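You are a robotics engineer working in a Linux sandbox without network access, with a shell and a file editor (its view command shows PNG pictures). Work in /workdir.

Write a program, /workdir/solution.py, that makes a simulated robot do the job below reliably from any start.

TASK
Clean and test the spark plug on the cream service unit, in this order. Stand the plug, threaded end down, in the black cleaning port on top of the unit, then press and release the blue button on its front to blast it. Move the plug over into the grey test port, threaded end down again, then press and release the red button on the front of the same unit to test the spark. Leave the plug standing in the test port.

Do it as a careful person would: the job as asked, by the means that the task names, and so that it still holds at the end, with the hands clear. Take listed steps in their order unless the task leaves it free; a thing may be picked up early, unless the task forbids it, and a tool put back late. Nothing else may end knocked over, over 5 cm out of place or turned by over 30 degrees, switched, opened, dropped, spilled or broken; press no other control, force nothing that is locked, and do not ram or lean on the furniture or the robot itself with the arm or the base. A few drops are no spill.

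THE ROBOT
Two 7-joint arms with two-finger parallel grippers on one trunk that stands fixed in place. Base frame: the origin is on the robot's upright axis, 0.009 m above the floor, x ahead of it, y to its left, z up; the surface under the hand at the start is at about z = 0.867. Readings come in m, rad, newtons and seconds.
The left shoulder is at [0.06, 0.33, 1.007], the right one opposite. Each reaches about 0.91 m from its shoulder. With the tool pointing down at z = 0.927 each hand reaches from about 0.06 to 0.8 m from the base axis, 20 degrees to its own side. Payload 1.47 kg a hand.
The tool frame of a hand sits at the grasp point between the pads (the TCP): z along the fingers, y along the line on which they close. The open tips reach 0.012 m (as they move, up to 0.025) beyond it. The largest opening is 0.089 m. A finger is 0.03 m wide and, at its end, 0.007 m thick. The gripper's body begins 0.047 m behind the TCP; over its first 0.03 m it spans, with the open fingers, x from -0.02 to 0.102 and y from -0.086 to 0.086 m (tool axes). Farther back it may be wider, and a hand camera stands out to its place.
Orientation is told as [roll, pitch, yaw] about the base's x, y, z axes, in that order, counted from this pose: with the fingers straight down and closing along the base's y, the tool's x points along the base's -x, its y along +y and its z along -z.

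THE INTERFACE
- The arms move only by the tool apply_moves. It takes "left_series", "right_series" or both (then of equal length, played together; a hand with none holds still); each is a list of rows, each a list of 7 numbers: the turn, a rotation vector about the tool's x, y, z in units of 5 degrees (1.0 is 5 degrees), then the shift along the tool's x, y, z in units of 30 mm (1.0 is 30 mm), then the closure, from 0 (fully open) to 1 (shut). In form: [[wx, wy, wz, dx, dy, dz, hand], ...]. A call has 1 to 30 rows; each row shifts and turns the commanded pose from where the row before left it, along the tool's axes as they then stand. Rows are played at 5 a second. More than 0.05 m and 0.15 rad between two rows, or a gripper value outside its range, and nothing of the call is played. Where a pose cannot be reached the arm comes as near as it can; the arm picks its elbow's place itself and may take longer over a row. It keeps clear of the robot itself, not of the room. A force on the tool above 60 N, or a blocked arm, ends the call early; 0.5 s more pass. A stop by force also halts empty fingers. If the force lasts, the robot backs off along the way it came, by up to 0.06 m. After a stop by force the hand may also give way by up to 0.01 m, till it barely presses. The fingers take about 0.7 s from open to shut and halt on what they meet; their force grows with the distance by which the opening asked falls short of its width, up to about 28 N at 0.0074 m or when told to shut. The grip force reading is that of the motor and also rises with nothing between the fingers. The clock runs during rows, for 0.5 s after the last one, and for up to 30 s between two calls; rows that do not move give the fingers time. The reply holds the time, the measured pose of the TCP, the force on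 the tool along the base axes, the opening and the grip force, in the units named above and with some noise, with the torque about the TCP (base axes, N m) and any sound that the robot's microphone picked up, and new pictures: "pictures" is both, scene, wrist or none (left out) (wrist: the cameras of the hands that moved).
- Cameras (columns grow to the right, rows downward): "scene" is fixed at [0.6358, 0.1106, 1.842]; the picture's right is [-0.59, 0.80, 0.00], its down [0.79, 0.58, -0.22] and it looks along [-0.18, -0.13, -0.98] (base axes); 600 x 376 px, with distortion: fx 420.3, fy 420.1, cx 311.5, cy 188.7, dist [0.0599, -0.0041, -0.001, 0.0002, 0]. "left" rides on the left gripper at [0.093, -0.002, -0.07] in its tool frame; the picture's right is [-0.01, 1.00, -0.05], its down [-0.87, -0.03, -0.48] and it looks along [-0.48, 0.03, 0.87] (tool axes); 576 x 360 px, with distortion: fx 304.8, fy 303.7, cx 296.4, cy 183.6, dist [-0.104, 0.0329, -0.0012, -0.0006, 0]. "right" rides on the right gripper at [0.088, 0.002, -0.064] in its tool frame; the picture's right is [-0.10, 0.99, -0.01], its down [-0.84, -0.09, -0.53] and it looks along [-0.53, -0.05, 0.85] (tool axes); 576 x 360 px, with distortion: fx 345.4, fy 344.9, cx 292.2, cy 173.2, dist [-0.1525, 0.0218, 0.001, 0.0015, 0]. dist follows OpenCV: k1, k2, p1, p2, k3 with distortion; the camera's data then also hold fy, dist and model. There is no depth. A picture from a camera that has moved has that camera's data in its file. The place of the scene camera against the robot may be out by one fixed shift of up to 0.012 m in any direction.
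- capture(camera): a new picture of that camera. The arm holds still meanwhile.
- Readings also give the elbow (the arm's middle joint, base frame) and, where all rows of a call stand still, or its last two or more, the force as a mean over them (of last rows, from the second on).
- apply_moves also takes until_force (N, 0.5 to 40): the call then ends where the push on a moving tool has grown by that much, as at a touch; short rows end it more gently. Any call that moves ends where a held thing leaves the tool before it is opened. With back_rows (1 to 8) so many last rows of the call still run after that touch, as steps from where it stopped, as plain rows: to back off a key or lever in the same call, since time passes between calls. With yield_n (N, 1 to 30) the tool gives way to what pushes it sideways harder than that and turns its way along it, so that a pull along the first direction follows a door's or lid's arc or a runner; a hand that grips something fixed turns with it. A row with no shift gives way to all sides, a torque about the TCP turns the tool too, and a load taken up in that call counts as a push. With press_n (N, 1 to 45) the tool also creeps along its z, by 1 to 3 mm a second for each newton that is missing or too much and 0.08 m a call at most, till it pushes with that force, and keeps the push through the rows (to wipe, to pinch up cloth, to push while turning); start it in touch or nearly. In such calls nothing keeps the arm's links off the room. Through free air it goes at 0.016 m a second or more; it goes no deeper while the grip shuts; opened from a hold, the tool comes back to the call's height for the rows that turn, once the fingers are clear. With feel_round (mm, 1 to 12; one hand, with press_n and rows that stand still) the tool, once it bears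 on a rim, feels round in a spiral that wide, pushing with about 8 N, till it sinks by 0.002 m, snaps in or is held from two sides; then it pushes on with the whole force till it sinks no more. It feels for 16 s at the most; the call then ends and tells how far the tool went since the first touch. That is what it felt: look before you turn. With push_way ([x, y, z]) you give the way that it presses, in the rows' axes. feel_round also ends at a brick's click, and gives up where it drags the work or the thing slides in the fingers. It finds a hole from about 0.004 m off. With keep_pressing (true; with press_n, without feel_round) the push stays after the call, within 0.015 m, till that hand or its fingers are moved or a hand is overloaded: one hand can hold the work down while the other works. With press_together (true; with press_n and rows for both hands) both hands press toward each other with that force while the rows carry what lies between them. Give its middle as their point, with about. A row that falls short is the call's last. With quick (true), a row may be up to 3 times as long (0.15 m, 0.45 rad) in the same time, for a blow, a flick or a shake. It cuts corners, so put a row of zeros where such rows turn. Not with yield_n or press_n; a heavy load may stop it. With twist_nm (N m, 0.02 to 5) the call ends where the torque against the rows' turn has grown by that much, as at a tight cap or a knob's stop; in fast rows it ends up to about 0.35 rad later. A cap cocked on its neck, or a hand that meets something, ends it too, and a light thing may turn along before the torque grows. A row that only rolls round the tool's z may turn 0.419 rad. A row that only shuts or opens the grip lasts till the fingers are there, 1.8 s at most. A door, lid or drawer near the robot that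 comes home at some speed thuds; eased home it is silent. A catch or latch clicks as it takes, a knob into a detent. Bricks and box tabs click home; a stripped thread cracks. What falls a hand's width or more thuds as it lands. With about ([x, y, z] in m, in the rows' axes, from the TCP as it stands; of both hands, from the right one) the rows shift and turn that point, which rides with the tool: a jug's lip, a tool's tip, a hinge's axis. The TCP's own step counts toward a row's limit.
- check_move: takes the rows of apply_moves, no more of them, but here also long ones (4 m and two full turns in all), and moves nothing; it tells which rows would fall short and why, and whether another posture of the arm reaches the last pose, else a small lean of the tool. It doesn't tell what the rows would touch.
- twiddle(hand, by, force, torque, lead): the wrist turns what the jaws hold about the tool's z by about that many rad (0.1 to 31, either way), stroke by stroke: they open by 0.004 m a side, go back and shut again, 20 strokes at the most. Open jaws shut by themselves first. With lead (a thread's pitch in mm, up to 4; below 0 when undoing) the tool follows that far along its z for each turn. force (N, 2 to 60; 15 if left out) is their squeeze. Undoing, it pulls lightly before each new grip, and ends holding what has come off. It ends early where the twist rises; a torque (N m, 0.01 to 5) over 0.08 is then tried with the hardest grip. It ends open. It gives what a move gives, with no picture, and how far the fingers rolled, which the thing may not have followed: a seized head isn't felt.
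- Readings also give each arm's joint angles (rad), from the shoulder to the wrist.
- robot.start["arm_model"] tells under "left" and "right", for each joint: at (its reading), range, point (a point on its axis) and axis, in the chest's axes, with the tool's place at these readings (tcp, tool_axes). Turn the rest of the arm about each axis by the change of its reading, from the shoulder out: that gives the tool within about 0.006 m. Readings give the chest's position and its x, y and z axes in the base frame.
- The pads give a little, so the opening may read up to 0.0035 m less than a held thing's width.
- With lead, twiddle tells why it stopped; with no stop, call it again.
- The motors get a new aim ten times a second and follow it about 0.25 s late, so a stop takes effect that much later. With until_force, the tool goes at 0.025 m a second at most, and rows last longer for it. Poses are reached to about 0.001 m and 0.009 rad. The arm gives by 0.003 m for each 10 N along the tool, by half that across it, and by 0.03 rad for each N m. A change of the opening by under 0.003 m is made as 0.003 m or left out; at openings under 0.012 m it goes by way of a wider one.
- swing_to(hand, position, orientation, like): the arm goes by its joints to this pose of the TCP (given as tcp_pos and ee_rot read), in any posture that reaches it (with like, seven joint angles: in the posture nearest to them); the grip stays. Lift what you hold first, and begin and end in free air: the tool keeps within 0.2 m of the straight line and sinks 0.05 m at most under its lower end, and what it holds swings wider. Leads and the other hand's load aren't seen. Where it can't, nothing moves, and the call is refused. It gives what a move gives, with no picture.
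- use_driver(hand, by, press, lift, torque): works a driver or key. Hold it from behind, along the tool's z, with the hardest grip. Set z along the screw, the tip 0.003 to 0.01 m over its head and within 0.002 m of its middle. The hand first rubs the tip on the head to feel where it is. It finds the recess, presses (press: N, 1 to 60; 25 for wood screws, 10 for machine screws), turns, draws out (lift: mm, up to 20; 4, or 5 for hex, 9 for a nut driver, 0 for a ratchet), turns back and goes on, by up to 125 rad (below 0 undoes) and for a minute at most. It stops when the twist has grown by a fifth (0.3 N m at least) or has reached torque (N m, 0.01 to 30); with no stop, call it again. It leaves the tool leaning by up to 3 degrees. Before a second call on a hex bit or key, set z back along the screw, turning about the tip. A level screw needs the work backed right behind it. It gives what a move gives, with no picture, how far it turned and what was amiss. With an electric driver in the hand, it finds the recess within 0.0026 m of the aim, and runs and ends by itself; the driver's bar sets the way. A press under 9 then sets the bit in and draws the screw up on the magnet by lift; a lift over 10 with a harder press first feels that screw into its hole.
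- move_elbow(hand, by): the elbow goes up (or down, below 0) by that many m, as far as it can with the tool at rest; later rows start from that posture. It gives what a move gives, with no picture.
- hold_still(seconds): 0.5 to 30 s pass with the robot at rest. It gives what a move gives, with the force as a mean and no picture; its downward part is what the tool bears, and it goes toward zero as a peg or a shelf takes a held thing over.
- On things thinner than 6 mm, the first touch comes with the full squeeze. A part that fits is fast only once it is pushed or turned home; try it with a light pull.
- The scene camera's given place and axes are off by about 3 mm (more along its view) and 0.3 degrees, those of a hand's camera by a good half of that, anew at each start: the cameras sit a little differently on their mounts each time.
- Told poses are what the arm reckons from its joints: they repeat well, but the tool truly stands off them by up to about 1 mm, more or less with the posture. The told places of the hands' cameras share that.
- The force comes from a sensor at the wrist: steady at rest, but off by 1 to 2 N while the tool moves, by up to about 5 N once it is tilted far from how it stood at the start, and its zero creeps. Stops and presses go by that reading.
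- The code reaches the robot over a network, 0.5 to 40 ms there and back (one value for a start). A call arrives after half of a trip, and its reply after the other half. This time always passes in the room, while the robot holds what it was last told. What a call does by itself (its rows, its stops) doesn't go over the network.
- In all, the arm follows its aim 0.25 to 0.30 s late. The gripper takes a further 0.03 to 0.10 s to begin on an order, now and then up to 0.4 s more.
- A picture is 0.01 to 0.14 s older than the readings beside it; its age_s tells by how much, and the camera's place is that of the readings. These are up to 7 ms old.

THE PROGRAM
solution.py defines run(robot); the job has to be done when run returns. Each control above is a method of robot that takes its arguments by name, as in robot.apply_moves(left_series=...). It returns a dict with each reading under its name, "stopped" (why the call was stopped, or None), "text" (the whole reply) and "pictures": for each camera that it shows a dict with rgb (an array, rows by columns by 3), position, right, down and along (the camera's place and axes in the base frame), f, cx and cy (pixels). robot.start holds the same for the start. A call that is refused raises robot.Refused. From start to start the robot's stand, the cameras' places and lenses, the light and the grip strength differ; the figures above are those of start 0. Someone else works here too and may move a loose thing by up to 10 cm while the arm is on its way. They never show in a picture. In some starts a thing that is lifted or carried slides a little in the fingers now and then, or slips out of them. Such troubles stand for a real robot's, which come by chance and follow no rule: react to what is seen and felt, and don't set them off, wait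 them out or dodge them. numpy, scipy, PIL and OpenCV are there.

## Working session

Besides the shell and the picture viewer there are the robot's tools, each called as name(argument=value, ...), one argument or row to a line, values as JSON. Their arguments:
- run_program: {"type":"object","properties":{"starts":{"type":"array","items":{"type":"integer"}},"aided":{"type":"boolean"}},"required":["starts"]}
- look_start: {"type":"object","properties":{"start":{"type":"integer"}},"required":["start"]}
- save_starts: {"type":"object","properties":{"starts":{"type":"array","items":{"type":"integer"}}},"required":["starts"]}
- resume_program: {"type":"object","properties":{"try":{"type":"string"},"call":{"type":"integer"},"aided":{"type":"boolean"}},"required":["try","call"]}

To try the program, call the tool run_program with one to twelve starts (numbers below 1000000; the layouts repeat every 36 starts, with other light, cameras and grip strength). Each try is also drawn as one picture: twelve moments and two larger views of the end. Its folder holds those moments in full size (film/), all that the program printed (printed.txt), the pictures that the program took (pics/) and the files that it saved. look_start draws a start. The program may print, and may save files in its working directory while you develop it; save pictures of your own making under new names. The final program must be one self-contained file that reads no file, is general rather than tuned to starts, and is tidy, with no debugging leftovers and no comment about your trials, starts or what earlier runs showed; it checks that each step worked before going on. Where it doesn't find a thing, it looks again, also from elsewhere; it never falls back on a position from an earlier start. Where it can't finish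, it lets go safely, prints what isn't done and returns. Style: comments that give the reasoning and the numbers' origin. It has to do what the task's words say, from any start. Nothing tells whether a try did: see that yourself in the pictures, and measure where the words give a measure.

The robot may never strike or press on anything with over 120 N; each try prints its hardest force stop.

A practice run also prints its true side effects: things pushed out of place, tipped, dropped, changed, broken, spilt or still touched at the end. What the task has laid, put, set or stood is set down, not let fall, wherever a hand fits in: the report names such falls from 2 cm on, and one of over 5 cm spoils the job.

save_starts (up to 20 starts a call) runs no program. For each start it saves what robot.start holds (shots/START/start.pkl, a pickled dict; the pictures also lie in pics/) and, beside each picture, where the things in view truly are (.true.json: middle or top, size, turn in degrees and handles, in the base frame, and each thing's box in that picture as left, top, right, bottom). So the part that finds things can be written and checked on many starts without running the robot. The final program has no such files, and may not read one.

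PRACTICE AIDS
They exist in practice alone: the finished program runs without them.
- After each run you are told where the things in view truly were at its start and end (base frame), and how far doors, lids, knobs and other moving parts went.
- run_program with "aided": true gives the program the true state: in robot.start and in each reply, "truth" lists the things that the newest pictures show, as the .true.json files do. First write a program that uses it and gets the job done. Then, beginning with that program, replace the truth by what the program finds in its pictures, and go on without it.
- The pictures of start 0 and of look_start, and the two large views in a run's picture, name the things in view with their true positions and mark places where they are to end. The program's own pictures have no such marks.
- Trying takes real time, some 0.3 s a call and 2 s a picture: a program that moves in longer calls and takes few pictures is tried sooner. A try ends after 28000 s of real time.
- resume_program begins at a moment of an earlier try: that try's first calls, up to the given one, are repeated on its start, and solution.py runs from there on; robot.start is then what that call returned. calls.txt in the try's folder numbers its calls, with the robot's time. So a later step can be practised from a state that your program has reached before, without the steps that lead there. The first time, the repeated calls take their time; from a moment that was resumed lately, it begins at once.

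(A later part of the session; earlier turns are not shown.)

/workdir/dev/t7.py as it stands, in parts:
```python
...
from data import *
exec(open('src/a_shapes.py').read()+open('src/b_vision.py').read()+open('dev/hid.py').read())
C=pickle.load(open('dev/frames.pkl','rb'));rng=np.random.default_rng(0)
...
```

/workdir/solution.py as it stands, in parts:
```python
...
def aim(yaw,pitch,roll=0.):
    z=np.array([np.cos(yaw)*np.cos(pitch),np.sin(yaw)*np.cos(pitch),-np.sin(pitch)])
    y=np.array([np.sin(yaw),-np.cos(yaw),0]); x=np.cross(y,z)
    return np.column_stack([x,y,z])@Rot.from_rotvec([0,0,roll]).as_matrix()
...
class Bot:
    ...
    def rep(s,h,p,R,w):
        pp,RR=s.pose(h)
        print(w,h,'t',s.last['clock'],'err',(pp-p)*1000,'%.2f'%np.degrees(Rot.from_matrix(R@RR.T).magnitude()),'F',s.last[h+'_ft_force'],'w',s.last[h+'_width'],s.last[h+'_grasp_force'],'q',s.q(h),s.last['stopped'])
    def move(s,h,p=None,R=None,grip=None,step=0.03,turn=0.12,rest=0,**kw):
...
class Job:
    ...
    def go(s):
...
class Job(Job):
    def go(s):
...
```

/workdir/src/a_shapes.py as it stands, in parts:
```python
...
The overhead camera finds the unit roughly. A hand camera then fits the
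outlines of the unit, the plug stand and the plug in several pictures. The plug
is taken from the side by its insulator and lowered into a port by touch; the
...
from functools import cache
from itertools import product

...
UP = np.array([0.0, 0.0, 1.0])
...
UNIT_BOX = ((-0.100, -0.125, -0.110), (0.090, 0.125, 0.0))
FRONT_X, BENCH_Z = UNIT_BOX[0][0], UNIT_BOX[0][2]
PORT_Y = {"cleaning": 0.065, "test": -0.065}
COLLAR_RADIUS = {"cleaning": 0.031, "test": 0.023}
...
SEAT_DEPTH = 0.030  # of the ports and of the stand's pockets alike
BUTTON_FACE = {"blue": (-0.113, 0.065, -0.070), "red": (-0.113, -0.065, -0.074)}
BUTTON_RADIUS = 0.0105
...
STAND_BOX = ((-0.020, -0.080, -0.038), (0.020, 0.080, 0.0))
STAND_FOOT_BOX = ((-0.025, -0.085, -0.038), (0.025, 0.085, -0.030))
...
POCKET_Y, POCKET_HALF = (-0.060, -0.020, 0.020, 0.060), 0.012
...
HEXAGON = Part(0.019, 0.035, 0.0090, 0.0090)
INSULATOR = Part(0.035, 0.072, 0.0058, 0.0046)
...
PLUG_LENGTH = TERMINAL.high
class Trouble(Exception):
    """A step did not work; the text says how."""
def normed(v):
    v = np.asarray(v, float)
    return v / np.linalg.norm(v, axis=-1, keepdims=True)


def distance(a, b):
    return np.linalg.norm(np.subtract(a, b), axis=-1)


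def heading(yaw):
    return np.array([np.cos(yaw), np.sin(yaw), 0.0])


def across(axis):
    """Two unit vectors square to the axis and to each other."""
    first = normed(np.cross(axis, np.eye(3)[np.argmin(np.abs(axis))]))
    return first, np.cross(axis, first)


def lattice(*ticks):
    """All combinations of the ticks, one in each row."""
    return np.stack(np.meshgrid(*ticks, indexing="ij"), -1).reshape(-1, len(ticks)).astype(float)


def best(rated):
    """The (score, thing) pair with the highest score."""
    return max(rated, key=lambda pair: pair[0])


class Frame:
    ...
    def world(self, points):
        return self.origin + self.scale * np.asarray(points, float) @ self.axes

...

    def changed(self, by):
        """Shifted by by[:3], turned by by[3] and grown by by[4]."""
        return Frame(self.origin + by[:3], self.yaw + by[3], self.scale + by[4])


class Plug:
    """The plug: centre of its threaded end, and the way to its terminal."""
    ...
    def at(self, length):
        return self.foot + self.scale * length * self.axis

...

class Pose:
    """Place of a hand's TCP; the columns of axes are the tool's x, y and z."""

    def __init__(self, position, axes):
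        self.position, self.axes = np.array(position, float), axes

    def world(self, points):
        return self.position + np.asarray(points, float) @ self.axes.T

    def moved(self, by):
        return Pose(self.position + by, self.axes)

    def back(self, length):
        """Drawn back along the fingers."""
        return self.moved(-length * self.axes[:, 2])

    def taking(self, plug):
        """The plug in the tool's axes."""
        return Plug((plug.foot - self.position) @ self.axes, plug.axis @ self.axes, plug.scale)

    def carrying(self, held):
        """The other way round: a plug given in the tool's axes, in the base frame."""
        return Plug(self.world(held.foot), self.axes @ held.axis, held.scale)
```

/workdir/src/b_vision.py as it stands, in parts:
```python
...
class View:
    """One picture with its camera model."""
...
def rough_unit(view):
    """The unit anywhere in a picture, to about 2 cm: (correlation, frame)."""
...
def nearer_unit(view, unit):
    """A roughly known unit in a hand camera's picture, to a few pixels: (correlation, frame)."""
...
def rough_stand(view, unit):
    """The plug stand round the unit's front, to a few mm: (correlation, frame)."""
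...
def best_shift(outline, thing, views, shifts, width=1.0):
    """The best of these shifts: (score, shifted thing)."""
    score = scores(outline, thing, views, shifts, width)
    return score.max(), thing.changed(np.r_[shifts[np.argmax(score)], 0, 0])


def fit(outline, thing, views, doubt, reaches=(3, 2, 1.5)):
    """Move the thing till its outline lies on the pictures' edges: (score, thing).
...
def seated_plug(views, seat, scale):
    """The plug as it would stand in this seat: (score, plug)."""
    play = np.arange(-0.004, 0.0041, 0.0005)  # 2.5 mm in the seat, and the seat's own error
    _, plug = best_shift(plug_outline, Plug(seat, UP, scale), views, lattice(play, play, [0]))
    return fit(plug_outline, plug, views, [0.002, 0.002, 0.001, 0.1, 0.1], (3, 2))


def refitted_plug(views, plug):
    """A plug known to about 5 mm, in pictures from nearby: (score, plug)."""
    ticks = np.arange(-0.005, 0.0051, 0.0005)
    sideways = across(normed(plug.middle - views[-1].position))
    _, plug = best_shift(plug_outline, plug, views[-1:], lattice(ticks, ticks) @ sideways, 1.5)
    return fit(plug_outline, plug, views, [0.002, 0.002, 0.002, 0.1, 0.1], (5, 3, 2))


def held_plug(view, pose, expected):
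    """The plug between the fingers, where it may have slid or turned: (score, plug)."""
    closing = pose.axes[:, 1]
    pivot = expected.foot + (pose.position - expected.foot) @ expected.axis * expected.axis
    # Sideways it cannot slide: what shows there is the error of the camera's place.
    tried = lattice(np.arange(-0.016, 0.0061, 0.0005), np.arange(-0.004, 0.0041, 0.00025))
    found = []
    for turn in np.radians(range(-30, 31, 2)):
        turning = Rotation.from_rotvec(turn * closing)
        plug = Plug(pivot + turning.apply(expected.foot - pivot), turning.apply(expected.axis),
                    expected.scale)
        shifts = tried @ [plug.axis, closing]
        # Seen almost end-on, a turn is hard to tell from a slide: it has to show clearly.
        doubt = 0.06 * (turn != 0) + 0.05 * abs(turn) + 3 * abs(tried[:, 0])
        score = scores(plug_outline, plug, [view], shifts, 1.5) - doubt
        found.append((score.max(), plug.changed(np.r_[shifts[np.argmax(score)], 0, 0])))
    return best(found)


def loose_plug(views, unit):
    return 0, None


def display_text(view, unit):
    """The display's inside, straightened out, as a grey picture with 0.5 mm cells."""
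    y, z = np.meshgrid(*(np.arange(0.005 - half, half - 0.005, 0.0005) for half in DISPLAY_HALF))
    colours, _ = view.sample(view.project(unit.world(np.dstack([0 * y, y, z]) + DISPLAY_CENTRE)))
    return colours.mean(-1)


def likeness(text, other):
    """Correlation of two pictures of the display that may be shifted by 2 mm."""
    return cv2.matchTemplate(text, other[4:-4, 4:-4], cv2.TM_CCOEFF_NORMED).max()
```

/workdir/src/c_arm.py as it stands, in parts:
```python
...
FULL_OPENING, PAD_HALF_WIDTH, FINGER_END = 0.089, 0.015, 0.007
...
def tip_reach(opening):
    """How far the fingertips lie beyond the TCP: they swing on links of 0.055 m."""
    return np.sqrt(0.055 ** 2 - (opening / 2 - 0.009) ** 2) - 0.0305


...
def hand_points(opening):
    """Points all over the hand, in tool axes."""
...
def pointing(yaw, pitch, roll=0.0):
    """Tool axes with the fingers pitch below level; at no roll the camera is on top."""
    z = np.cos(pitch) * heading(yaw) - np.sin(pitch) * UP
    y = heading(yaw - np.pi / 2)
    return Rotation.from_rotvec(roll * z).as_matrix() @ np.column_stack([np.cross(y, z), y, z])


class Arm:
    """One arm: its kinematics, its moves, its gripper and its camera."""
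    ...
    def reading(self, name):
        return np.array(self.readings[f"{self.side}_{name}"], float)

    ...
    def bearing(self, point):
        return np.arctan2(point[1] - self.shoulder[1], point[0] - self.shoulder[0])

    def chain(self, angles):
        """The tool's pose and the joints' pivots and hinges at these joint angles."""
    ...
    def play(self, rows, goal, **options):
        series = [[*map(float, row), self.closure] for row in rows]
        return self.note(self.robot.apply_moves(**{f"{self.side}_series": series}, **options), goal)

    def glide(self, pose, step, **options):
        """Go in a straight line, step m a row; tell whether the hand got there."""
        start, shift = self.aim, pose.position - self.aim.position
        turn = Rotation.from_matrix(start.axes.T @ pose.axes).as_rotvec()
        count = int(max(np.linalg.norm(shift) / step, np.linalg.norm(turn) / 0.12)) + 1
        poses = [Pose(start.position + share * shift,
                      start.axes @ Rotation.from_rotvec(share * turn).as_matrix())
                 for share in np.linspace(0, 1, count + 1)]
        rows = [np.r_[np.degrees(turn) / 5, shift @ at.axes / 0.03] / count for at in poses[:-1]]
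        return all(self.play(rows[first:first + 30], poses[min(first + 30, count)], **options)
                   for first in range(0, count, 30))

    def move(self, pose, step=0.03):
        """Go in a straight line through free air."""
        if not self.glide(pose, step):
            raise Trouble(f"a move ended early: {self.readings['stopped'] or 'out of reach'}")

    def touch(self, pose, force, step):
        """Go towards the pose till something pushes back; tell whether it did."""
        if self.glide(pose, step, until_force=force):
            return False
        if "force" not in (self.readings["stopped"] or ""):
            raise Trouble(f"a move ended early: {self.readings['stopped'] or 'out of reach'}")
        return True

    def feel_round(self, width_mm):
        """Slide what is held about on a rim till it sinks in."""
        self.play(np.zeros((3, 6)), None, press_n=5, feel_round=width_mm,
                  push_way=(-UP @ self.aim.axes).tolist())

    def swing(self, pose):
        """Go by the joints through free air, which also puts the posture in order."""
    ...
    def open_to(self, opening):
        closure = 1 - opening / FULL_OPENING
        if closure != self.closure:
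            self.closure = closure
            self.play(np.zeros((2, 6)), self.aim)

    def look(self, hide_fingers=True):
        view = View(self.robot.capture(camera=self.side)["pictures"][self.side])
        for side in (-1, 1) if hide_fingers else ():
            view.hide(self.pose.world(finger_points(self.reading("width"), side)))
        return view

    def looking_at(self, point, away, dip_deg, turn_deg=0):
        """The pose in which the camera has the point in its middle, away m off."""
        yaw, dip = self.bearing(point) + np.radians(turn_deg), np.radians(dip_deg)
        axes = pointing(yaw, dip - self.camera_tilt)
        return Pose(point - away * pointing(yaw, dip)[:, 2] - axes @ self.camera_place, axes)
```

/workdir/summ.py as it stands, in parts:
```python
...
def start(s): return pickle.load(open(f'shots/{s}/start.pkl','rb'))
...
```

```bash
cd /workdir && cat > src/d_plan.py <<'E'


# ------------------------------------------------------------------ planning --
STAND_OFF = 0.07  # a hand comes in and leaves along its fingers over this length
LIFT = 0.05 * UP  # out of a seat, with 0.02 m to spare for a plug that has slid
Grasp = namedtuple("Grasp", "pose opening")


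def hold(scale, lean_deg, depth, shift=0.0, camera_side=1):
    """A way to hold the plug across the fingers, as the plug in tool axes.

    The hand leans over the terminal, on whose side the camera is (or, with -1,
    is not). The pads reach depth past the plug's axis and, unless shifted along
    it, keep 5 mm from the hexagon: the grip does not depend on how that is turned.
    """
    cos, sin = np.cos(np.radians(lean_deg)), np.sin(np.radians(lean_deg))
    axis, inward = np.array([camera_side * cos, 0, -sin]), np.array([camera_side * sin, 0, cos])
    overhang = max(0, -0.014 * sin / cos)  # leaning the other way, the pads must pass over it
    length = scale * HEXAGON.high + 0.005 + PAD_HALF_WIDTH * cos + overhang + shift
    tip = np.array([0, 0, tip_reach(2 * INSULATOR.radius)])
    return Plug(tip - length * axis - (depth - PAD_HALF_WIDTH * abs(sin)) * inward, axis, scale)


def pose_with(held, plug, towards):
    """The pose that has the held plug at the given one, the fingers nearest to towards."""
    def triad(axis, way):
        side = normed(np.cross(axis, way))
        return np.column_stack([axis, side, np.cross(axis, side)])

    axes = triad(plug.axis, towards) @ triad(held.axis, [0, 0, 1]).T
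    return Pose(plug.foot - axes @ held.foot, axes)


def side_grasps(arm, plug):
    """Grasps of a standing plug, best first. A flat hand and a shallow grip reach farthest."""
    straight = plug.along(UP, plug.at(INSULATOR.high))
    for turn, (lean, depth) in product(np.radians((0, 30, -30, 60, -60)),
                                       ((20, 0.020), (15, 0.020), (15, 0.013), (35, 0.013))):
        towards = heading(arm.bearing(plug.foot) + turn)
        yield Grasp(pose_with(hold(plug.scale, lean, depth), straight, towards), 0.055)


def top_grasps(plug):
    """Grasps of a lying plug, best first; the tips stop 2 mm short of what it lies on.

    Apart from leaning, the hand may roll round the plug, or come askew and turn
    it straight as the fingers shut.
    """
    def awkwardness(way):
        lean, roll, skew, shift, camera_side, opening = way
        return (abs(lean - 18) / 2 + abs(roll) + abs(skew) + 1000 * abs(shift)
                - 10 * camera_side + 500 * abs(opening - 0.032))

    ways = product((18, 14, 26, 40, 55, 0, -20, -40, -55), (0, 7, -7, 14, -14, 35, -35),
                   (0, 20, -20, 40, -40), (0, 0.010, -0.028), (1, -1), (0.021, 0.032, 0.046))
    for lean, roll, skew, shift, camera_side, opening in sorted(ways, key=awkwardness):
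        axis = turned(plug.axis, np.radians(skew) * UP)
        straight = plug.along(axis, plug.at(0.055 + shift))
        held = hold(plug.scale, lean, 0.0035 if roll else 0.0055, shift, camera_side)
        yield Grasp(pose_with(held, straight, turned(-UP, np.radians(roll) * axis)), opening)


def gripped(pose, plug):
    """The plug in tool axes once the fingers have shut on it and centred it."""
    held = pose.taking(plug)
    held = held.along(held.axis * [1, 0, 1], held.nearest([0, 0, tip_reach(0)]))
    return Plug(held.foot * [1, 0, 1], held.axis, held.scale)


def box_clearance(points, low, high):
    beyond = np.maximum(np.subtract(low, points), points - high)
    return np.linalg.norm(np.maximum(beyond, 0), axis=-1) + np.minimum(beyond.max(-1), 0)


class Workplace:
    """The unit, the stand if it has been seen, and the ways a hand can go among them."""

    # In unit axes: the bench, the shelf over the unit's back, and to both sides
    # the room that is left to the other gear on the bench.
    SURROUNDINGS = (((-1, -1, -1), (1, 1, BENCH_Z)), ((0.11, -1, 0.15), (1, 1, 1)),
                    ((-0.25, 0.23, -1), (1, 1, 0.06)), ((-0.25, -1, -1), (1, -0.23, 0.06)))

    def __init__(self, unit, stand=None):
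        self.unit, self.stand = unit, stand
        self.ports = {port: unit.world([0, y, 0]) for port, y in PORT_Y.items()}
        self.pockets = [stand.world([0, y, -SEAT_DEPTH])
                        for y in sorted(POCKET_Y, key=abs)] if stand else []

    def clearance(self, points):
        """The least distance of the points from anything but the plug."""
        local = self.unit.local(points)
        buttons = [(np.subtract(face, [0, BUTTON_RADIUS, BUTTON_RADIUS]),
                    (FRONT_X, face[1] + BUTTON_RADIUS, face[2] + BUTTON_RADIUS))
                   for face in BUTTON_FACE.values()]
        gaps = [box_clearance(local, *box) for box in (UNIT_BOX, *buttons, *self.SURROUNDINGS)]
        gaps += [np.maximum(distance(local[..., :2], [0, y]) - COLLAR_RADIUS[port],
                            local[..., 2] - SEAT_DEPTH) for port, y in PORT_Y.items()]
        if self.stand:
            gaps += [box_clearance(self.stand.local(points), *box)
                     for box in (STAND_BOX, STAND_FOOT_BOX)]
        return self.unit.scale * np.min(gaps)

    def reaches(self, arm, pose):
        """Whether the arm gets there, with 3 mm to spare and room for its elbow and wrist."""
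        posture = arm.posture(pose.moved(0.003 * normed(pose.position - arm.shoulder)))
        return posture is not None and self.clearance(arm.chain(posture)[1][3:6]) > 0.05

    def passable(self, arm, route, opening):
        """Whether the hand gets along these poses in straight lines."""
        if any(pose is None for pose in route):
            return False
        hands = [pose.world(hand_points(opening)) for pose in route]
        return (all(self.reaches(arm, pose) for pose in route)
                and all(self.clearance(np.linspace(one, other, 9)) > 0.001
                        for one, other in zip(hands, hands[1:])))

    def gate(self, arm, pose):
        """The nearest pose in free air, above and in front of the unit, or None.

        Swings go from gate to gate; they may sink by 0.05 m.
        """
        lowest = pose.world(hand_points(FULL_OPENING))[:, 2].min()
        high = pose.moved(max(0, self.unit.origin[2] + 0.11 - lowest) * UP)
        for way in np.arange(0, 0.4, 0.02):
            gate = high.moved(-way * heading(arm.bearing(pose.position)))
            if self.unit.local(gate.position)[0] < FRONT_X - 0.07 and self.reaches(arm, gate):
                return gate
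        return None

    def carrying_route(self, arm, start, end):
        """From one lifted pose to another: up and over, or for a wide turn from gate to gate."""
        if start.angle_to(end) > 0.6:
            return [start, self.gate(arm, start), self.gate(arm, end), end]
        rise = end.position[2] - start.position[2]
        return [start, start.moved(rise * UP) if rise > 0 else end.moved(-rise * UP), end]

    def grasps(self, arm, plug):
        """The grasps that the arm can get to and lift from, best first."""
        for grasp in side_grasps(arm, plug) if abs(plug.axis[2]) > 0.9 else top_grasps(plug):
            hand, near = grasp.pose.world(hand_points(grasp.opening)), grasp.pose.back(STAND_OFF)
            if (self.clearance(hand) > 0.001 and plug.clearance(hand).min() > 0.003
                    and self.passable(arm, [near, grasp.pose, grasp.pose.moved(LIFT)], grasp.opening)
                    and self.passable(arm, [self.gate(arm, near), near], grasp.opening)):
                yield grasp

    def goals(self, kind):
        """Ways for the plug to be in a port, in the stand or on the bench in front of it."""
        scale = self.unit.scale
        if kind != "bench":
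            seats = self.pockets if kind == "stand" else [self.ports[kind]]
            return [Plug(seat, UP, scale) for seat in seats]
        lying = [Plug(self.unit.world([x, y - side * PLUG_LENGTH / 2, BENCH_Z + HEXAGON.radius]),
                      side * self.unit.axes[1], scale)
                 for x, y, side in product((-0.29, -0.19), (0, 0.08, -0.05), (1, -1))]
        # Raised by 0.04 m, a plug with that much room round it is nearest to the bench.
        return [plug for plug in lying
                if self.clearance(np.linspace(plug.foot, plug.at(PLUG_LENGTH)) + 0.04 * UP) > 0.04]

    def setting(self, arm, held, start, kind):
        """The pose that sets the held plug down at such a goal, coming from start, or None."""
        for goal in self.goals(kind):
            pose = pose_with(held, goal, heading(arm.bearing(goal.foot)) if goal.upright else -UP)
            if not goal.upright:  # with a deep grip the fingertips meet the bench first
                short = 0.002 - self.clearance(pose.world(hand_points(0.02)))
                pose = pose.moved(np.clip(short, 0, 0.015) * UP)
            route = self.carrying_route(arm, start, pose.moved(LIFT))
            if self.passable(arm, route[1:] + [pose], 0.02):
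                return pose
        return None

    def transfer(self, arms, plug, port, failed):
        """The arm and the grasp for the plug's next move towards the port.

        What cannot go there at once goes to the stand, where either hand can take
        it anew, or else to the bench. Poses like the failed ones are left out.
        """
        in_stand = any(plug.stands_in(pocket) for pocket in self.pockets)
        for kind, arm in product([port] if in_stand else [port, "stand", "bench"], arms):
            for grasp in islice(self.grasps(arm, plug), 60):
                pose = grasp.pose
                if any(distance(pose.position, other.position) < 0.008 and pose.angle_to(other) < 0.2
                       for other in failed):
                    continue
                if self.setting(arm, gripped(pose, plug), pose.moved(LIFT), kind):
                    return arm, grasp
        raise Trouble("no hand can take the plug from where it is")

    def pressing(self, arm, face):
        """The pose with the shut fingertips 4 mm before a button's face, or None.

        They come down steeply over the stand, and the camera is turned to the display.
        """
        options = []
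        for pitch_deg, high in product((56, 50, 62, 44, 36), (0.001, 0.004)):
            axes = pointing(self.unit.yaw, np.radians(pitch_deg), np.copysign(np.pi / 2, face[1]))
            edge = [0, np.copysign(FINGER_END, axes[2, 1]), tip_reach(0)]  # of the upper finger
            pose = Pose(self.unit.world(np.add(face, [-0.004, 0, high])) - axes @ edge, axes)
            if all(self.reaches(arm, end) for end in (pose.back(STAND_OFF),
                                                      pose.moved(0.016 * self.unit.axes[0]))):
                options.append((min(self.clearance(pose.world(hand_points(0))), 0.003), pose))
        return best(options)[1] if options else None
E
cat > src/e_job.py <<'E'


# ----------------------------------------------------------------------- job --
STEPS = (("cleaning", "blue"), ("test", "red"))
# An outline scores 0.55 to 0.9 on its thing and up to 0.4 on clutter.
SEEN = 0.47


class Job:
    def __init__(self, robot):
        self.robot = robot
        self.arms = [Arm(robot, side) for side in ("left", "right")]
        # Each hand rests in front of its shoulder, as high as it starts.
        self.rest = {arm: Pose([0.36, 1.2 * arm.shoulder[1], arm.aim.position[2]], pointing(0, 1.2))
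                     for arm in self.arms}
        self.arm = None  # the one at work
        self.place = None  # as that arm's camera sees it: each camera has its own small error
        self.held = None  # the plug in the tool's axes while it is held
        self.balked = 0  # how often it would not go into a seat with this grip
        self.failed_grasps = []

    # Looking
    def overhead(self):
        return View(self.robot.capture(camera="scene")["pictures"]["scene"])

    def wide_views(self):
        """From overhead, then with the arms out of the way, then with the hands' cameras."""
        yield self.overhead()
        for arm in self.arms:
            arm.swing(self.rest[arm])
        yield self.overhead()
        for arm in self.arms:
            for yaw in (0, 0.6, -0.6):
                arm.swing(Pose(self.rest[arm].position + [0.1, 0, 0.15], pointing(yaw, 0.4)))
                yield arm.look()
            arm.swing(self.rest[arm])

    def find_unit(self):
        for view in self.wide_views():
            match, unit = rough_unit(view)
            if match > 0.55:  # the unit correlates by 0.63 or more
                self.place = Workplace(unit)
                self.arms.sort(key=lambda arm: distance(arm.shoulder, unit.origin))
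                return
        raise Trouble("the service unit is not to be seen")

    def view_of(self, spot, away, dip_deg, turn_deg=0):
        """A picture of a spot (in unit axes) from the given side, or the nearest one in reach."""
        arm, place = self.arm, self.place
        for more_deg in (0, 10, -10, 20, -20, -30):
            pose = arm.looking_at(place.unit.world(spot), away, dip_deg + more_deg, turn_deg)
            gate = place.gate(arm, pose)
            if place.passable(arm, [gate, pose], FULL_OPENING):
                self.come_to(pose, FULL_OPENING)
                view = arm.look()
                self.leave()
                return view
        raise Trouble("the camera cannot be brought into place")

    def overviews(self):
        """The unit and the bench before it, from two sides."""
        return [self.view_of([FRONT_X, 0, -0.03], 0.38, 58, turn_deg) for turn_deg in (14, -14)]

    def take_over(self, arm):
        """Let this arm do the work, and measure the unit with its camera."""
        for other in self.arms:
            if other is not arm:
                other.swing(self.rest[other])
        self.arm, doubt = arm, [0.02, 0.02, 0.02, 0.05, 0.02]
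        views = self.overviews()
        _, unit = nearer_unit(views[0], self.place.unit)
        _, unit = fit(unit_outline, unit, views[:1], doubt, (6, 3, 2))
        # With the hand turned as it will be at the ports, the camera's error is
        # the same for the plug as for the port and drops out.
        views.append(self.view_of([0, 0, SEAT_DEPTH], 0.24, 52))
        score, unit = fit(unit_outline, unit, views, doubt, (8, 4, 2))
        if score < SEEN:
            self.arm = None
            raise Trouble("the unit's ports are not clearly seen")
        self.place = Workplace(unit, self.place.stand)

    def find_stand(self, views):
        unit = self.place.unit
        _, stand = best(rough_stand(view, unit) for view in views)
        score, stand = fit(stand_outline, stand, views, [0.005, 0.005, 0.001, 0.05, 0])
        self.place = Workplace(unit, stand if score > SEEN else None)

    def searching_views(self):
        """The unit's top and the bench round it from several sides, and from overhead."""
        views = [self.view_of(*side) for side in (([0, 0, 0], 0.30, 65),
                                                  ([-0.14, 0.12, BENCH_Z], 0.38, 80),
                                                  ([-0.14, -0.12, BENCH_Z], 0.38, 80),
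                                                  ([-0.25, 0, BENCH_Z], 0.40, 80))]
        self.arm.swing(self.rest[self.arm])
        # The overhead camera's place is out by up to 0.015 m; the unit shows by how much.
        overhead, unit, ticks = self.overhead(), self.place.unit, np.arange(-0.02, 0.0201, 0.001)
        _, seen = best_shift(unit_outline, unit, [overhead], lattice(ticks, ticks, [0]))
        overhead.position -= seen.origin - unit.origin
        return views + [overhead]

    def find_plug(self):
        """Find the stand and the plug as they are now: in the seats first, then anywhere."""
        views = self.overviews()
        self.find_stand(views)
        seats = [*self.place.ports.values(), *self.place.pockets]
        score, plug = best(seated_plug(views, seat, self.place.unit.scale) for seat in seats)
        if score < SEEN:
            views += self.searching_views()
            self.find_stand(views[2:])
            score, plug = loose_plug(views, self.place.unit)
        if score < SEEN:
            raise Trouble("the plug is not to be seen")
        return plug

    # Moving
    def come_to(self, pose, opening):
        gate = self.place.gate(self.arm, pose)
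        self.arm.swing(gate)
        self.arm.open_to(opening)
        self.arm.move(pose)

    def leave(self):
        """Back out of wherever the hand is, into free air."""
        arm = self.arm
        if arm.aim.position[2] < self.place.unit.world(PLUG_LENGTH * UP)[2]:
            arm.glide(arm.aim.moved(LIFT) if arm.gripping else arm.aim.back(STAND_OFF), 0.02)
        gate = self.place.gate(arm, arm.aim)
        if gate is None:
            raise Trouble("the hand finds no way back into free air")
        if not arm.glide(gate, 0.03):
            arm.swing(gate)

    # Handling
    def pick_up(self, plug, grasp):
        arm, pose, views = self.arm, grasp.pose, []
        self.come_to(pose.back(STAND_OFF), grasp.opening)
        for next_stop in (0.03, 0.012):  # look twice on the way in: the plug may have been moved
            views.append(arm.look())
            score, seen = refitted_plug(views, plug)
            if score < SEEN:
                raise Trouble("the plug is not where it was seen")
            pose, plug = pose.moved(seen.at(0.055) - plug.at(0.055)), seen
            if arm.touch(pose.back(next_stop), 4, 0.005):
                raise Trouble("the fingers met something on the way to the plug")
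        if not plug.upright:
            self.failed_grasps.append(pose)  # till it has worked
        # Round a lying plug the tips feel for the ground, and lift off it to shut.
        if arm.touch(pose if plug.upright else pose.back(-0.004), 3, 0.0015):
            if distance(arm.pose.position, pose.position) > 0.005:
                raise Trouble("the fingers met something beside the plug")
            arm.move(arm.pose.back(0.001))
        arm.open_to(0)
        if not 0.008 < arm.reading("width") < 0.023:  # from the insulator to the hexagon
            arm.open_to(grasp.opening)
            raise Trouble("the fingers missed the plug")
        self.held, self.balked, self.failed_grasps = gripped(arm.pose, plug), 0, []
        arm.move(arm.aim.moved(LIFT), 0.015)

    def setting(self, kinds):
        for kind in kinds:
            pose = self.place.setting(self.arm, self.held, self.arm.aim, kind)
            if pose:
                return kind, pose
        raise Trouble("there is nowhere to put the plug")

    def carry(self, pose):
        arm = self.arm
        for stop in self.place.carrying_route(arm, arm.aim, pose)[1:]:
            if arm.aim.angle_to(stop) > 0.6:
                arm.swing(stop)
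            else:
                arm.move(stop, 0.02)
            if not arm.gripping:
                raise Trouble("the plug slipped out of the fingers")

    def put_down(self, kinds):
        """Set the held plug down by touch at the first of these goals that is in reach."""
        arm = self.arm
        kind, pose = self.setting(kinds)
        self.carry(pose.moved(LIFT))
        if kind != "bench":
            _, plug = held_plug(arm.look(hide_fingers=False), arm.pose, arm.pose.carrying(self.held))
            self.held = arm.pose.taking(plug)
            _, pose = self.setting([kind])
            arm.move(pose.moved(0.85 * LIFT), 0.005)
        self.balked += 1  # till it is down
        if not arm.touch(pose.moved(-0.012 * UP), 3, 0.003):
            raise Trouble("the plug came down on nothing")
        # On a seat's rim the thread stops 30 mm short and the hexagon 11 mm.
        for _ in range(0 if kind == "bench" else 3):
            if arm.gripping and arm.pose.position[2] - pose.position[2] > 0.007:
                arm.feel_round(10)
        if arm.pose.position[2] - pose.position[2] > 0.007:
            raise Trouble("the plug does not go down all the way")
        arm.open_to(0.035)
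        self.held = None
        self.leave()

    def press(self, face, pose):
        """Push a button home, hold it for a moment and let it go."""
        arm, unit = self.arm, self.place.unit
        self.come_to(pose.back(STAND_OFF), 0)
        arm.move(pose.back(0.025))
        arm.touch(pose, 4, 0.004)  # brushing the stand, it presses from where it has got to
        arm.pause(2)
        ready, arm.sounds = arm.aim, ""
        idle, unloaded = display_text(arm.look(), unit), arm.reading("ft_force")
        limit = 42  # the stiffest of controls
        # 4 mm to the button, 5 mm of travel, and the rest for errors and the arm's give.
        for way in np.arange(0.0015, 0.021, 0.0015):
            arm.glide(ready.moved(way * unit.axes[0]), 0.002)
            arm.pause(2)
            push = (unloaded - arm.reading("ft_force")) @ unit.axes[0]
            if push > limit:
                break
            if "click" in arm.sounds:  # at two thirds of its travel; at the end the push shoots up
                limit = min(limit, push + 6)
        arm.pause(5)
        working = display_text(arm.look(), unit)
        clicked = "click" in arm.sounds
        arm.move(ready)
        after = display_text(arm.look(), unit)
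        self.leave()
        if not clicked and likeness(idle, working) > likeness(idle, after) - 0.1:
            raise Trouble("the button did not click and the display did not change")

    def treat(self, port, button):
        """Get the plug into the port and press the button; act each time on what is seen."""
        pressed, misses = False, 0
        for _ in range(16):  # three rounds do when nothing goes wrong
            try:
                if self.arm is None:
                    self.take_over(self.arms[0])
                if self.held and self.arm.gripping:
                    self.put_down([port, "stand", "bench"] if self.balked < 2 else ["bench"])
                    continue
                self.held, plug = None, self.find_plug()
                arms = sorted(self.arms, key=lambda arm: arm is not self.arm)
                if not plug.stands_in(self.place.ports[port]):
                    pressed = False
                    arm, grasp = self.place.transfer(arms, plug, port, self.failed_grasps)
                    if arm is self.arm:
                        self.pick_up(plug, grasp)
                    else:
                        self.take_over(arm)
                elif pressed:
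                    return
                else:
                    pose = self.place.pressing(self.arm, BUTTON_FACE[button])
                    if pose is None:
                        self.take_over(arms[1])
                        continue
                    misses += 1
                    self.press(BUTTON_FACE[button], pose.moved((0.004, 0, -0.004)[misses % 3] * UP))
                    pressed = True
            except (Trouble, self.robot.Refused) as trouble:
                print(f"Trying again: {trouble}.")
                if self.arm:
                    self.leave()
        raise Trouble("too many tries have failed")

    def let_go(self):
        """Leave the plug, if it is still held, in the stand or on the bench."""
        for kind in ("stand", "bench"):
            if self.held and self.arm.gripping:
                try:
                    self.put_down([kind])
                except (Trouble, self.robot.Refused):
                    self.arm.glide(self.arm.aim.moved(LIFT), 0.02)
        if self.held and self.arm.gripping:  # then on whatever is below
            self.arm.glide(self.arm.aim.moved(-0.35 * UP), 0.004, until_force=4)
            self.arm.open_to(0.035)
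            self.arm.glide(self.arm.aim.moved(2 * LIFT), 0.02)


def run(robot):
    job, steps = Job(robot), list(STEPS)
    try:
        job.find_unit()
        while steps:
            job.treat(*steps[0])
            del steps[0]
        print("The plug is cleaned and tested, and stands in the test port.")
    except (Trouble, robot.Refused) as trouble:
        job.let_go()
        print(f"Stopped: {trouble}.")
        for port, button in steps:
            print(f"Not done: the {button} button pressed with the plug in the {port} port.")
E
python3 - <<'E'
a=open('src/a_shapes.py').read()
a=a.replace("import product","import islice, product")
a=a.replace('''def across(axis):''','''def turned(vector, rotation_vector):
    return Rotation.from_rotvec(rotation_vector).apply(vector)


def across(axis):''')
i=a.index('''    def changed(self, by):
        """Shifted by by[:3] and tilted''');j=a.index("class Pose")
a=a[:i]+'''    def stands_in(self, seat):
        """Its foot has 4.5 mm of play there; caught on the rim it is 11 mm or more too high."""
        return (self.upright and distance(self.foot[:2], seat[:2]) < 0.009
                and abs(self.foot[2] - seat[2]) < 0.006)

    def nearest(self, point):
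        """The point of its axis next to the given one."""
        return self.foot + (point - self.foot) @ self.axis * self.axis

    def along(self, axis, pivot):
        """Turned about a point of its axis into a new direction."""
        return Plug(pivot - (pivot - self.foot) @ self.axis * normed(axis), axis, self.scale)

    def changed(self, by):
        """Tilted about its middle by by[3] and by[4], and shifted by by[:3]."""
        tilted = self.along(self.axis + by[3:] @ np.array(across(self.axis)), self.middle)
        return Plug(tilted.foot + by[:3], tilted.axis, self.scale)


'''+a[j:]
a=a.replace('''    def taking(self, plug):''','''    def angle_to(self, other):
        return np.arccos(np.clip((np.sum(self.axes * other.axes) - 1) / 2, -1, 1))

    def taking(self, plug):''')
open('src/a_shapes.py','w').write(a)
b=open('src/b_vision.py').read()
b=b.replace('''    closing = pose.axes[:, 1]
    pivot = expected.foot + (pose.position - expected.foot) @ expected.axis * expected.axis
''','''    closing = pose.axes[:, 1]
''').replace('''        turning = Rotation.from_rotvec(turn * closing)
        plug = Plug(pivot + turning.apply(expected.foot - pivot), turning.apply(expected.axis),
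                    expected.scale)
''','''        plug = expected.along(turned(expected.axis, turn * closing), expected.nearest(pose.position))
''')
b=b.replace('''    return fit(plug_outline, plug, views, [0.002, 0.002, 0.002, 0.1, 0.1], (5, 3, 2))''','''    _, plug = fit(plug_outline, plug, views, [0.002, 0.002, 0.002, 0.1, 0.1], (5, 3, 2))
    return best_shift(plug_outline, plug, views[-1:], np.zeros((1, 3)))''').replace("in pictures from nearby: (score, plug).","in pictures from nearby: (score in the newest, plug).")
open('src/b_vision.py','w').write(b)
c=open('src/c_arm.py').read()
c=c.replace('''        count = int(max(np.linalg.norm(shift) / step, np.linalg.norm(turn) / 0.12)) + 1
''','''        count = int(max(np.linalg.norm(shift) / step, np.linalg.norm(turn) / 0.12) + 0.999)
''').replace('''            self.play(np.zeros((2, 6)), self.aim)
''','''            self.pause(2)
''').replace('''    def glide(self''','''    def pause(self, rows):
        self.play(np.zeros((rows, 6)), self.aim)

    def glide(self''')
open('src/c_arm.py','w').write(c)
E
cat > dev/harness.py <<'E'


# ======== development harness (not part of the final program) ========
import pickle,time,traceback,builtins
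np.set_printoptions(precision=1,suppress=True,linewidth=200)
_log=open('log.txt','w')
def L(*a): builtins.print(*a,file=_log,flush=True)
def print(*a): L('PRINT',*a);builtins.print(*a)
class Spy:
    def __init__(s,r): s.r=r;s.start=r.start;s.Refused=r.Refused;s.last=dict(r.start);s.shots=[];s.T={};s.hook=None
    def __getattr__(s,n):
        def f(**kw):
            try: rep=getattr(s.r,n)(**kw)
            except s.r.Refused as e: L('REFUSED',n,e);raise
            s.last.update(rep)
            tag='/'.join(x.name for x in traceback.extract_stack()[:-1] if x.name in TAGS)
            if n=='capture':
                t=rep.get('truth');c=kw['camera']
                if isinstance(t,dict): t=t.get('things',t)
                for x in t or []: s.T[x['name']]=x
                s.shots.append(dict(tag=tag,cam=c,pic=rep['pictures'][c],truth=t,state={k:v for k,v in s.last.items() if k not in('pictures','truth')}));L(' pic',len(s.shots)-1,c,tag)
            else:
                h=kw.get('hand') or ('left' if 'left_series' in kw else 'right')
                L(' ',n[:5],h[0],tag,'t%.1f'%rep['clock'],np.array(rep[h+'_tcp_pos'])*1000,'F',np.array(rep[h+'_ft_force']),'w%.1f'%(rep[h+'_width']*1000),'q',np.array(rep[h+'_joint angles']),rep.get('heard',''),[l for l in rep['text'].split('\n') if not l.startswith(('left','right','chest','clock','heard'))] or '')
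            return rep
        return f
TAGS={'take_over','find_plug','searching_views','pick_up','put_down','carry','press','leave','touch','feel_round','find_unit','let_go'}
def _show(x):
    if isinstance(x,Plug): return 'Plug mid %s axis %s'%(x.middle*1000,x.axis*100)
    if isinstance(x,Frame): return 'Frame %s %.1f %.3f'%(x.origin*1000,np.degrees(x.yaw),x.scale)
    if isinstance(x,Pose): return 'Pose %s z %s x %s'%(x.position*1000,x.axes[:,2]*100,x.axes[:,0]*100)
    if isinstance(x,Arm): return x.side
    if isinstance(x,tuple): return ' '.join(map(_show,x))
    return '%.3f'%x if isinstance(x,(float,np.floating)) else str(x)
def _wrap(f,n):
    def g(*a,**k):
        t=time.process_time();r=f(*a,**k);o=''
        if n=='fit' and a[0] is plug_outline: return r
        tp=SPY.T.get('used spark plug')
        if tp and isinstance(r,tuple) and isinstance(r[1],Plug): o='err %s tilt %s'%((r[1].middle-tp['centre'])*1000,tp['tilt'])
        if n!='seated_plug' or r[0]>0.36: L(n.upper(),_show(r),o,'%.1fs'%(time.process_time()-t))
        return r
    return g
for _n in ('rough_unit','nearer_unit','fit','seated_plug','refitted_plug','held_plug','loose_plug','likeness'): globals()[_n]=_wrap(globals()[_n],_n)
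for _c,_n in ((Workplace,'transfer'),(Workplace,'pressing'),(Job,'setting')): setattr(_c,_n,_wrap(getattr(_c,_n),_n))
_run=run
def run(robot):
    global SPY
    SPY=Spy(robot)
    try: _run(SPY)
    except BaseException: L(traceback.format_exc());raise
    finally: pickle.dump(SPY.shots,open('shots.pkl','wb'))
E
cat > build.sh <<'E'
#!/bin/bash
cd /workdir; cat src/[a-e]_*.py "$@" > solution.py; python3 -c "compile(open('solution.py').read(),'s','exec')"; wc -l solution.py
E
chmod +x build.sh; ./build.sh dev/harness.py; df -h . | tail -1
```

```text
1267 solution.py
/dev/vda        252G  2.5G   79G   3% /
```

run_program(
  starts=[2,8],
  aided=true,
)

```text
start 2: the program ran to its end; ended at 182 s after 142 calls; force stops 0; side effects: none; picture: runs/008_start2/film.png
truly, at the start (base frame, m): used spark plug middle [0.53, 0.09, 0.884], turned 156.0 degrees; plug cleaning port top [0.69, 0.185, 0.941], turned -86.0 degrees; plug blast button middle [0.59, 0.177, 0.876], slid to -0.0 (shut 0.0, open 0.005); plug test port top [0.699, 0.065, 0.941], turned -86.0 degrees; spark test button middle [0.6, 0.057, 0.872], slid to -0.0 (shut 0.0, open 0.005); fuse middle [0.526, -0.074, 0.841], turned -38.0 degrees; black charging clamp middle [0.579, -0.14, 0.869], turned -45.0 degrees; tail light bulb middle [0.576, -0.019, 0.861], turned -42.0 degrees; socket middle [0.337, 0.413, 0.852], turned -86.0 degrees; motorbike battery middle [0.601, -0.236, 0.896], turned -86.0 degrees; spark plug stand middle [0.527, 0.108, 0.856], turned -79.0 degrees; soldering iron middle [0.557, 0.457, 0.875], turned -86.0 degrees; M8 nut middle [0.369, 0.49, 0.842], turned 94.0 degrees
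truly, at the end (base frame, m): used spark plug middle [0.7, 0.064, 0.978], turned 160.0 degrees; plug cleaning port top [0.69, 0.185, 0.941], turned -86.0 degrees; plug blast button middle [0.59, 0.177, 0.876], slid to -0.0 (shut 0.0, open 0.005); plug test port top [0.699, 0.065, 0.941], turned -86.0 degrees; spark test button middle [0.6, 0.057, 0.872], slid to -0.0 (shut 0.0, open 0.005); spark plug stand middle [0.527, 0.108, 0.856], turned -79.0 degrees; soldering iron middle [0.557, 0.457, 0.875], turned -86.0 degrees; soldering iron rest middle [0.559, 0.43, 0.86], turned -86.0 degrees; soldering iron lead middle [0.67, 0.331, 0.845]; tail light bulb middle [0.576, -0.019, 0.861], turned -42.0 degrees; battery pack middle [0.599, -0.45, 0.866], turned -90.0 degrees; soldering station switch middle [0.724, 0.385, 0.883], turned to -0.0 degrees (shut 0.0, open 50.0); M6 nut middle [0.853, 0.291, 1.113], turned -56.0 degrees; M8 nut middle [0.86, 0.219, 1.114], turned -113.0 degrees; M8 nut middle [0.865, 0.188, 1.114], turned -102.0 degrees; motorbike battery middle [0.601, -0.236, 0.896], turned -86.0 degrees
truly, parts that move: plug blast button slides from 0 (shut) to 5 (open) mm: -0 at the start, -0 to 4.6 on the way, -0 at the end; spark test button slides from 0 (shut) to 5 (open) mm: -0 at the start, -0 to 4.6 on the way, -0 at the end; soldering station switch turns from 0 (shut) to 50 (open) degrees: -0 at the start, -0 to -0 on the way, -0 at the end; soldering heat dial turns from 0 (shut) to 120 (open) degrees: 0 at the start, 0 to 0 on the way, 0 at the end; charger voltage dial turns from 0 (shut) to 60 (open) degrees: 0 at the start, 0 to 0 on the way, 0 at the end
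The plug is cleaned and tested, and stands in the test port.

start 8: the program ran to its end; ended at 248 s after 166 calls; force stops 0; side effects: none; picture: runs/008_start8/film.png
truly, at the start (base frame, m): used spark plug middle [0.72, -0.014, 0.982], turned 31.0 degrees; plug cleaning port top [0.903, 0.075, 1.046], turned -87.0 degrees; plug blast button middle [0.792, 0.069, 0.974], slid to -0.0 (shut 0.0, open 0.005); plug test port top [0.91, -0.059, 1.046], turned -87.0 degrees; spark test button middle [0.799, -0.065, 0.969], slid to -0.0 (shut 0.0, open 0.005); socket middle [0.515, 0.338, 0.948], turned -87.0 degrees; tail light bulb middle [0.676, -0.237, 0.957], turned -105.0 degrees
truly, at the end (base frame, m): used spark plug middle [0.91, -0.058, 1.088], turned 22.0 degrees; plug cleaning port top [0.903, 0.075, 1.046], turned -87.0 degrees; plug blast button middle [0.792, 0.069, 0.974], slid to -0.0 (shut 0.0, open 0.005); plug test port top [0.91, -0.059, 1.046], turned -87.0 degrees; spark test button middle [0.799, -0.065, 0.969], slid to -0.0 (shut 0.0, open 0.005); spark plug stand middle [0.714, 0.006, 0.952], turned -72.0 degrees; tail light bulb middle [0.676, -0.237, 0.957], turned -105.0 degrees; fuse middle [0.719, -0.205, 0.935], turned -85.0 degrees; socket middle [0.515, 0.338, 0.948], turned -87.0 degrees; black charging clamp middle [0.753, -0.243, 0.966], turned -83.0 degrees; M8 nut middle [0.552, 0.423, 0.936], turned -87.0 degrees; spanner middle [0.458, 0.624, 0.936], turned -67.0 degrees
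truly, parts that move: plug blast button slides from 0 (shut) to 5 (open) mm: -0 at the start, -0 to 5.2 on the way, -0 at the end; spark test button slides from 0 (shut) to 5 (open) mm: -0 at the start, -0 to 5.2 on the way, -0 at the end; soldering station switch turns from 0 (shut) to 50 (open) degrees: -0 at the start, -0 to -0 on the way, -0 at the end; soldering heat dial turns from 0 (shut) to 120 (open) degrees: 0 at the start, 0 to 0 on the way, 0 at the end; socket drawer slides from 0 (shut) to 430 (open) mm: 0 at the start, 0 to 0 on the way, 0 at the end
The plug is cleaned and tested, and stands in the test port.
```

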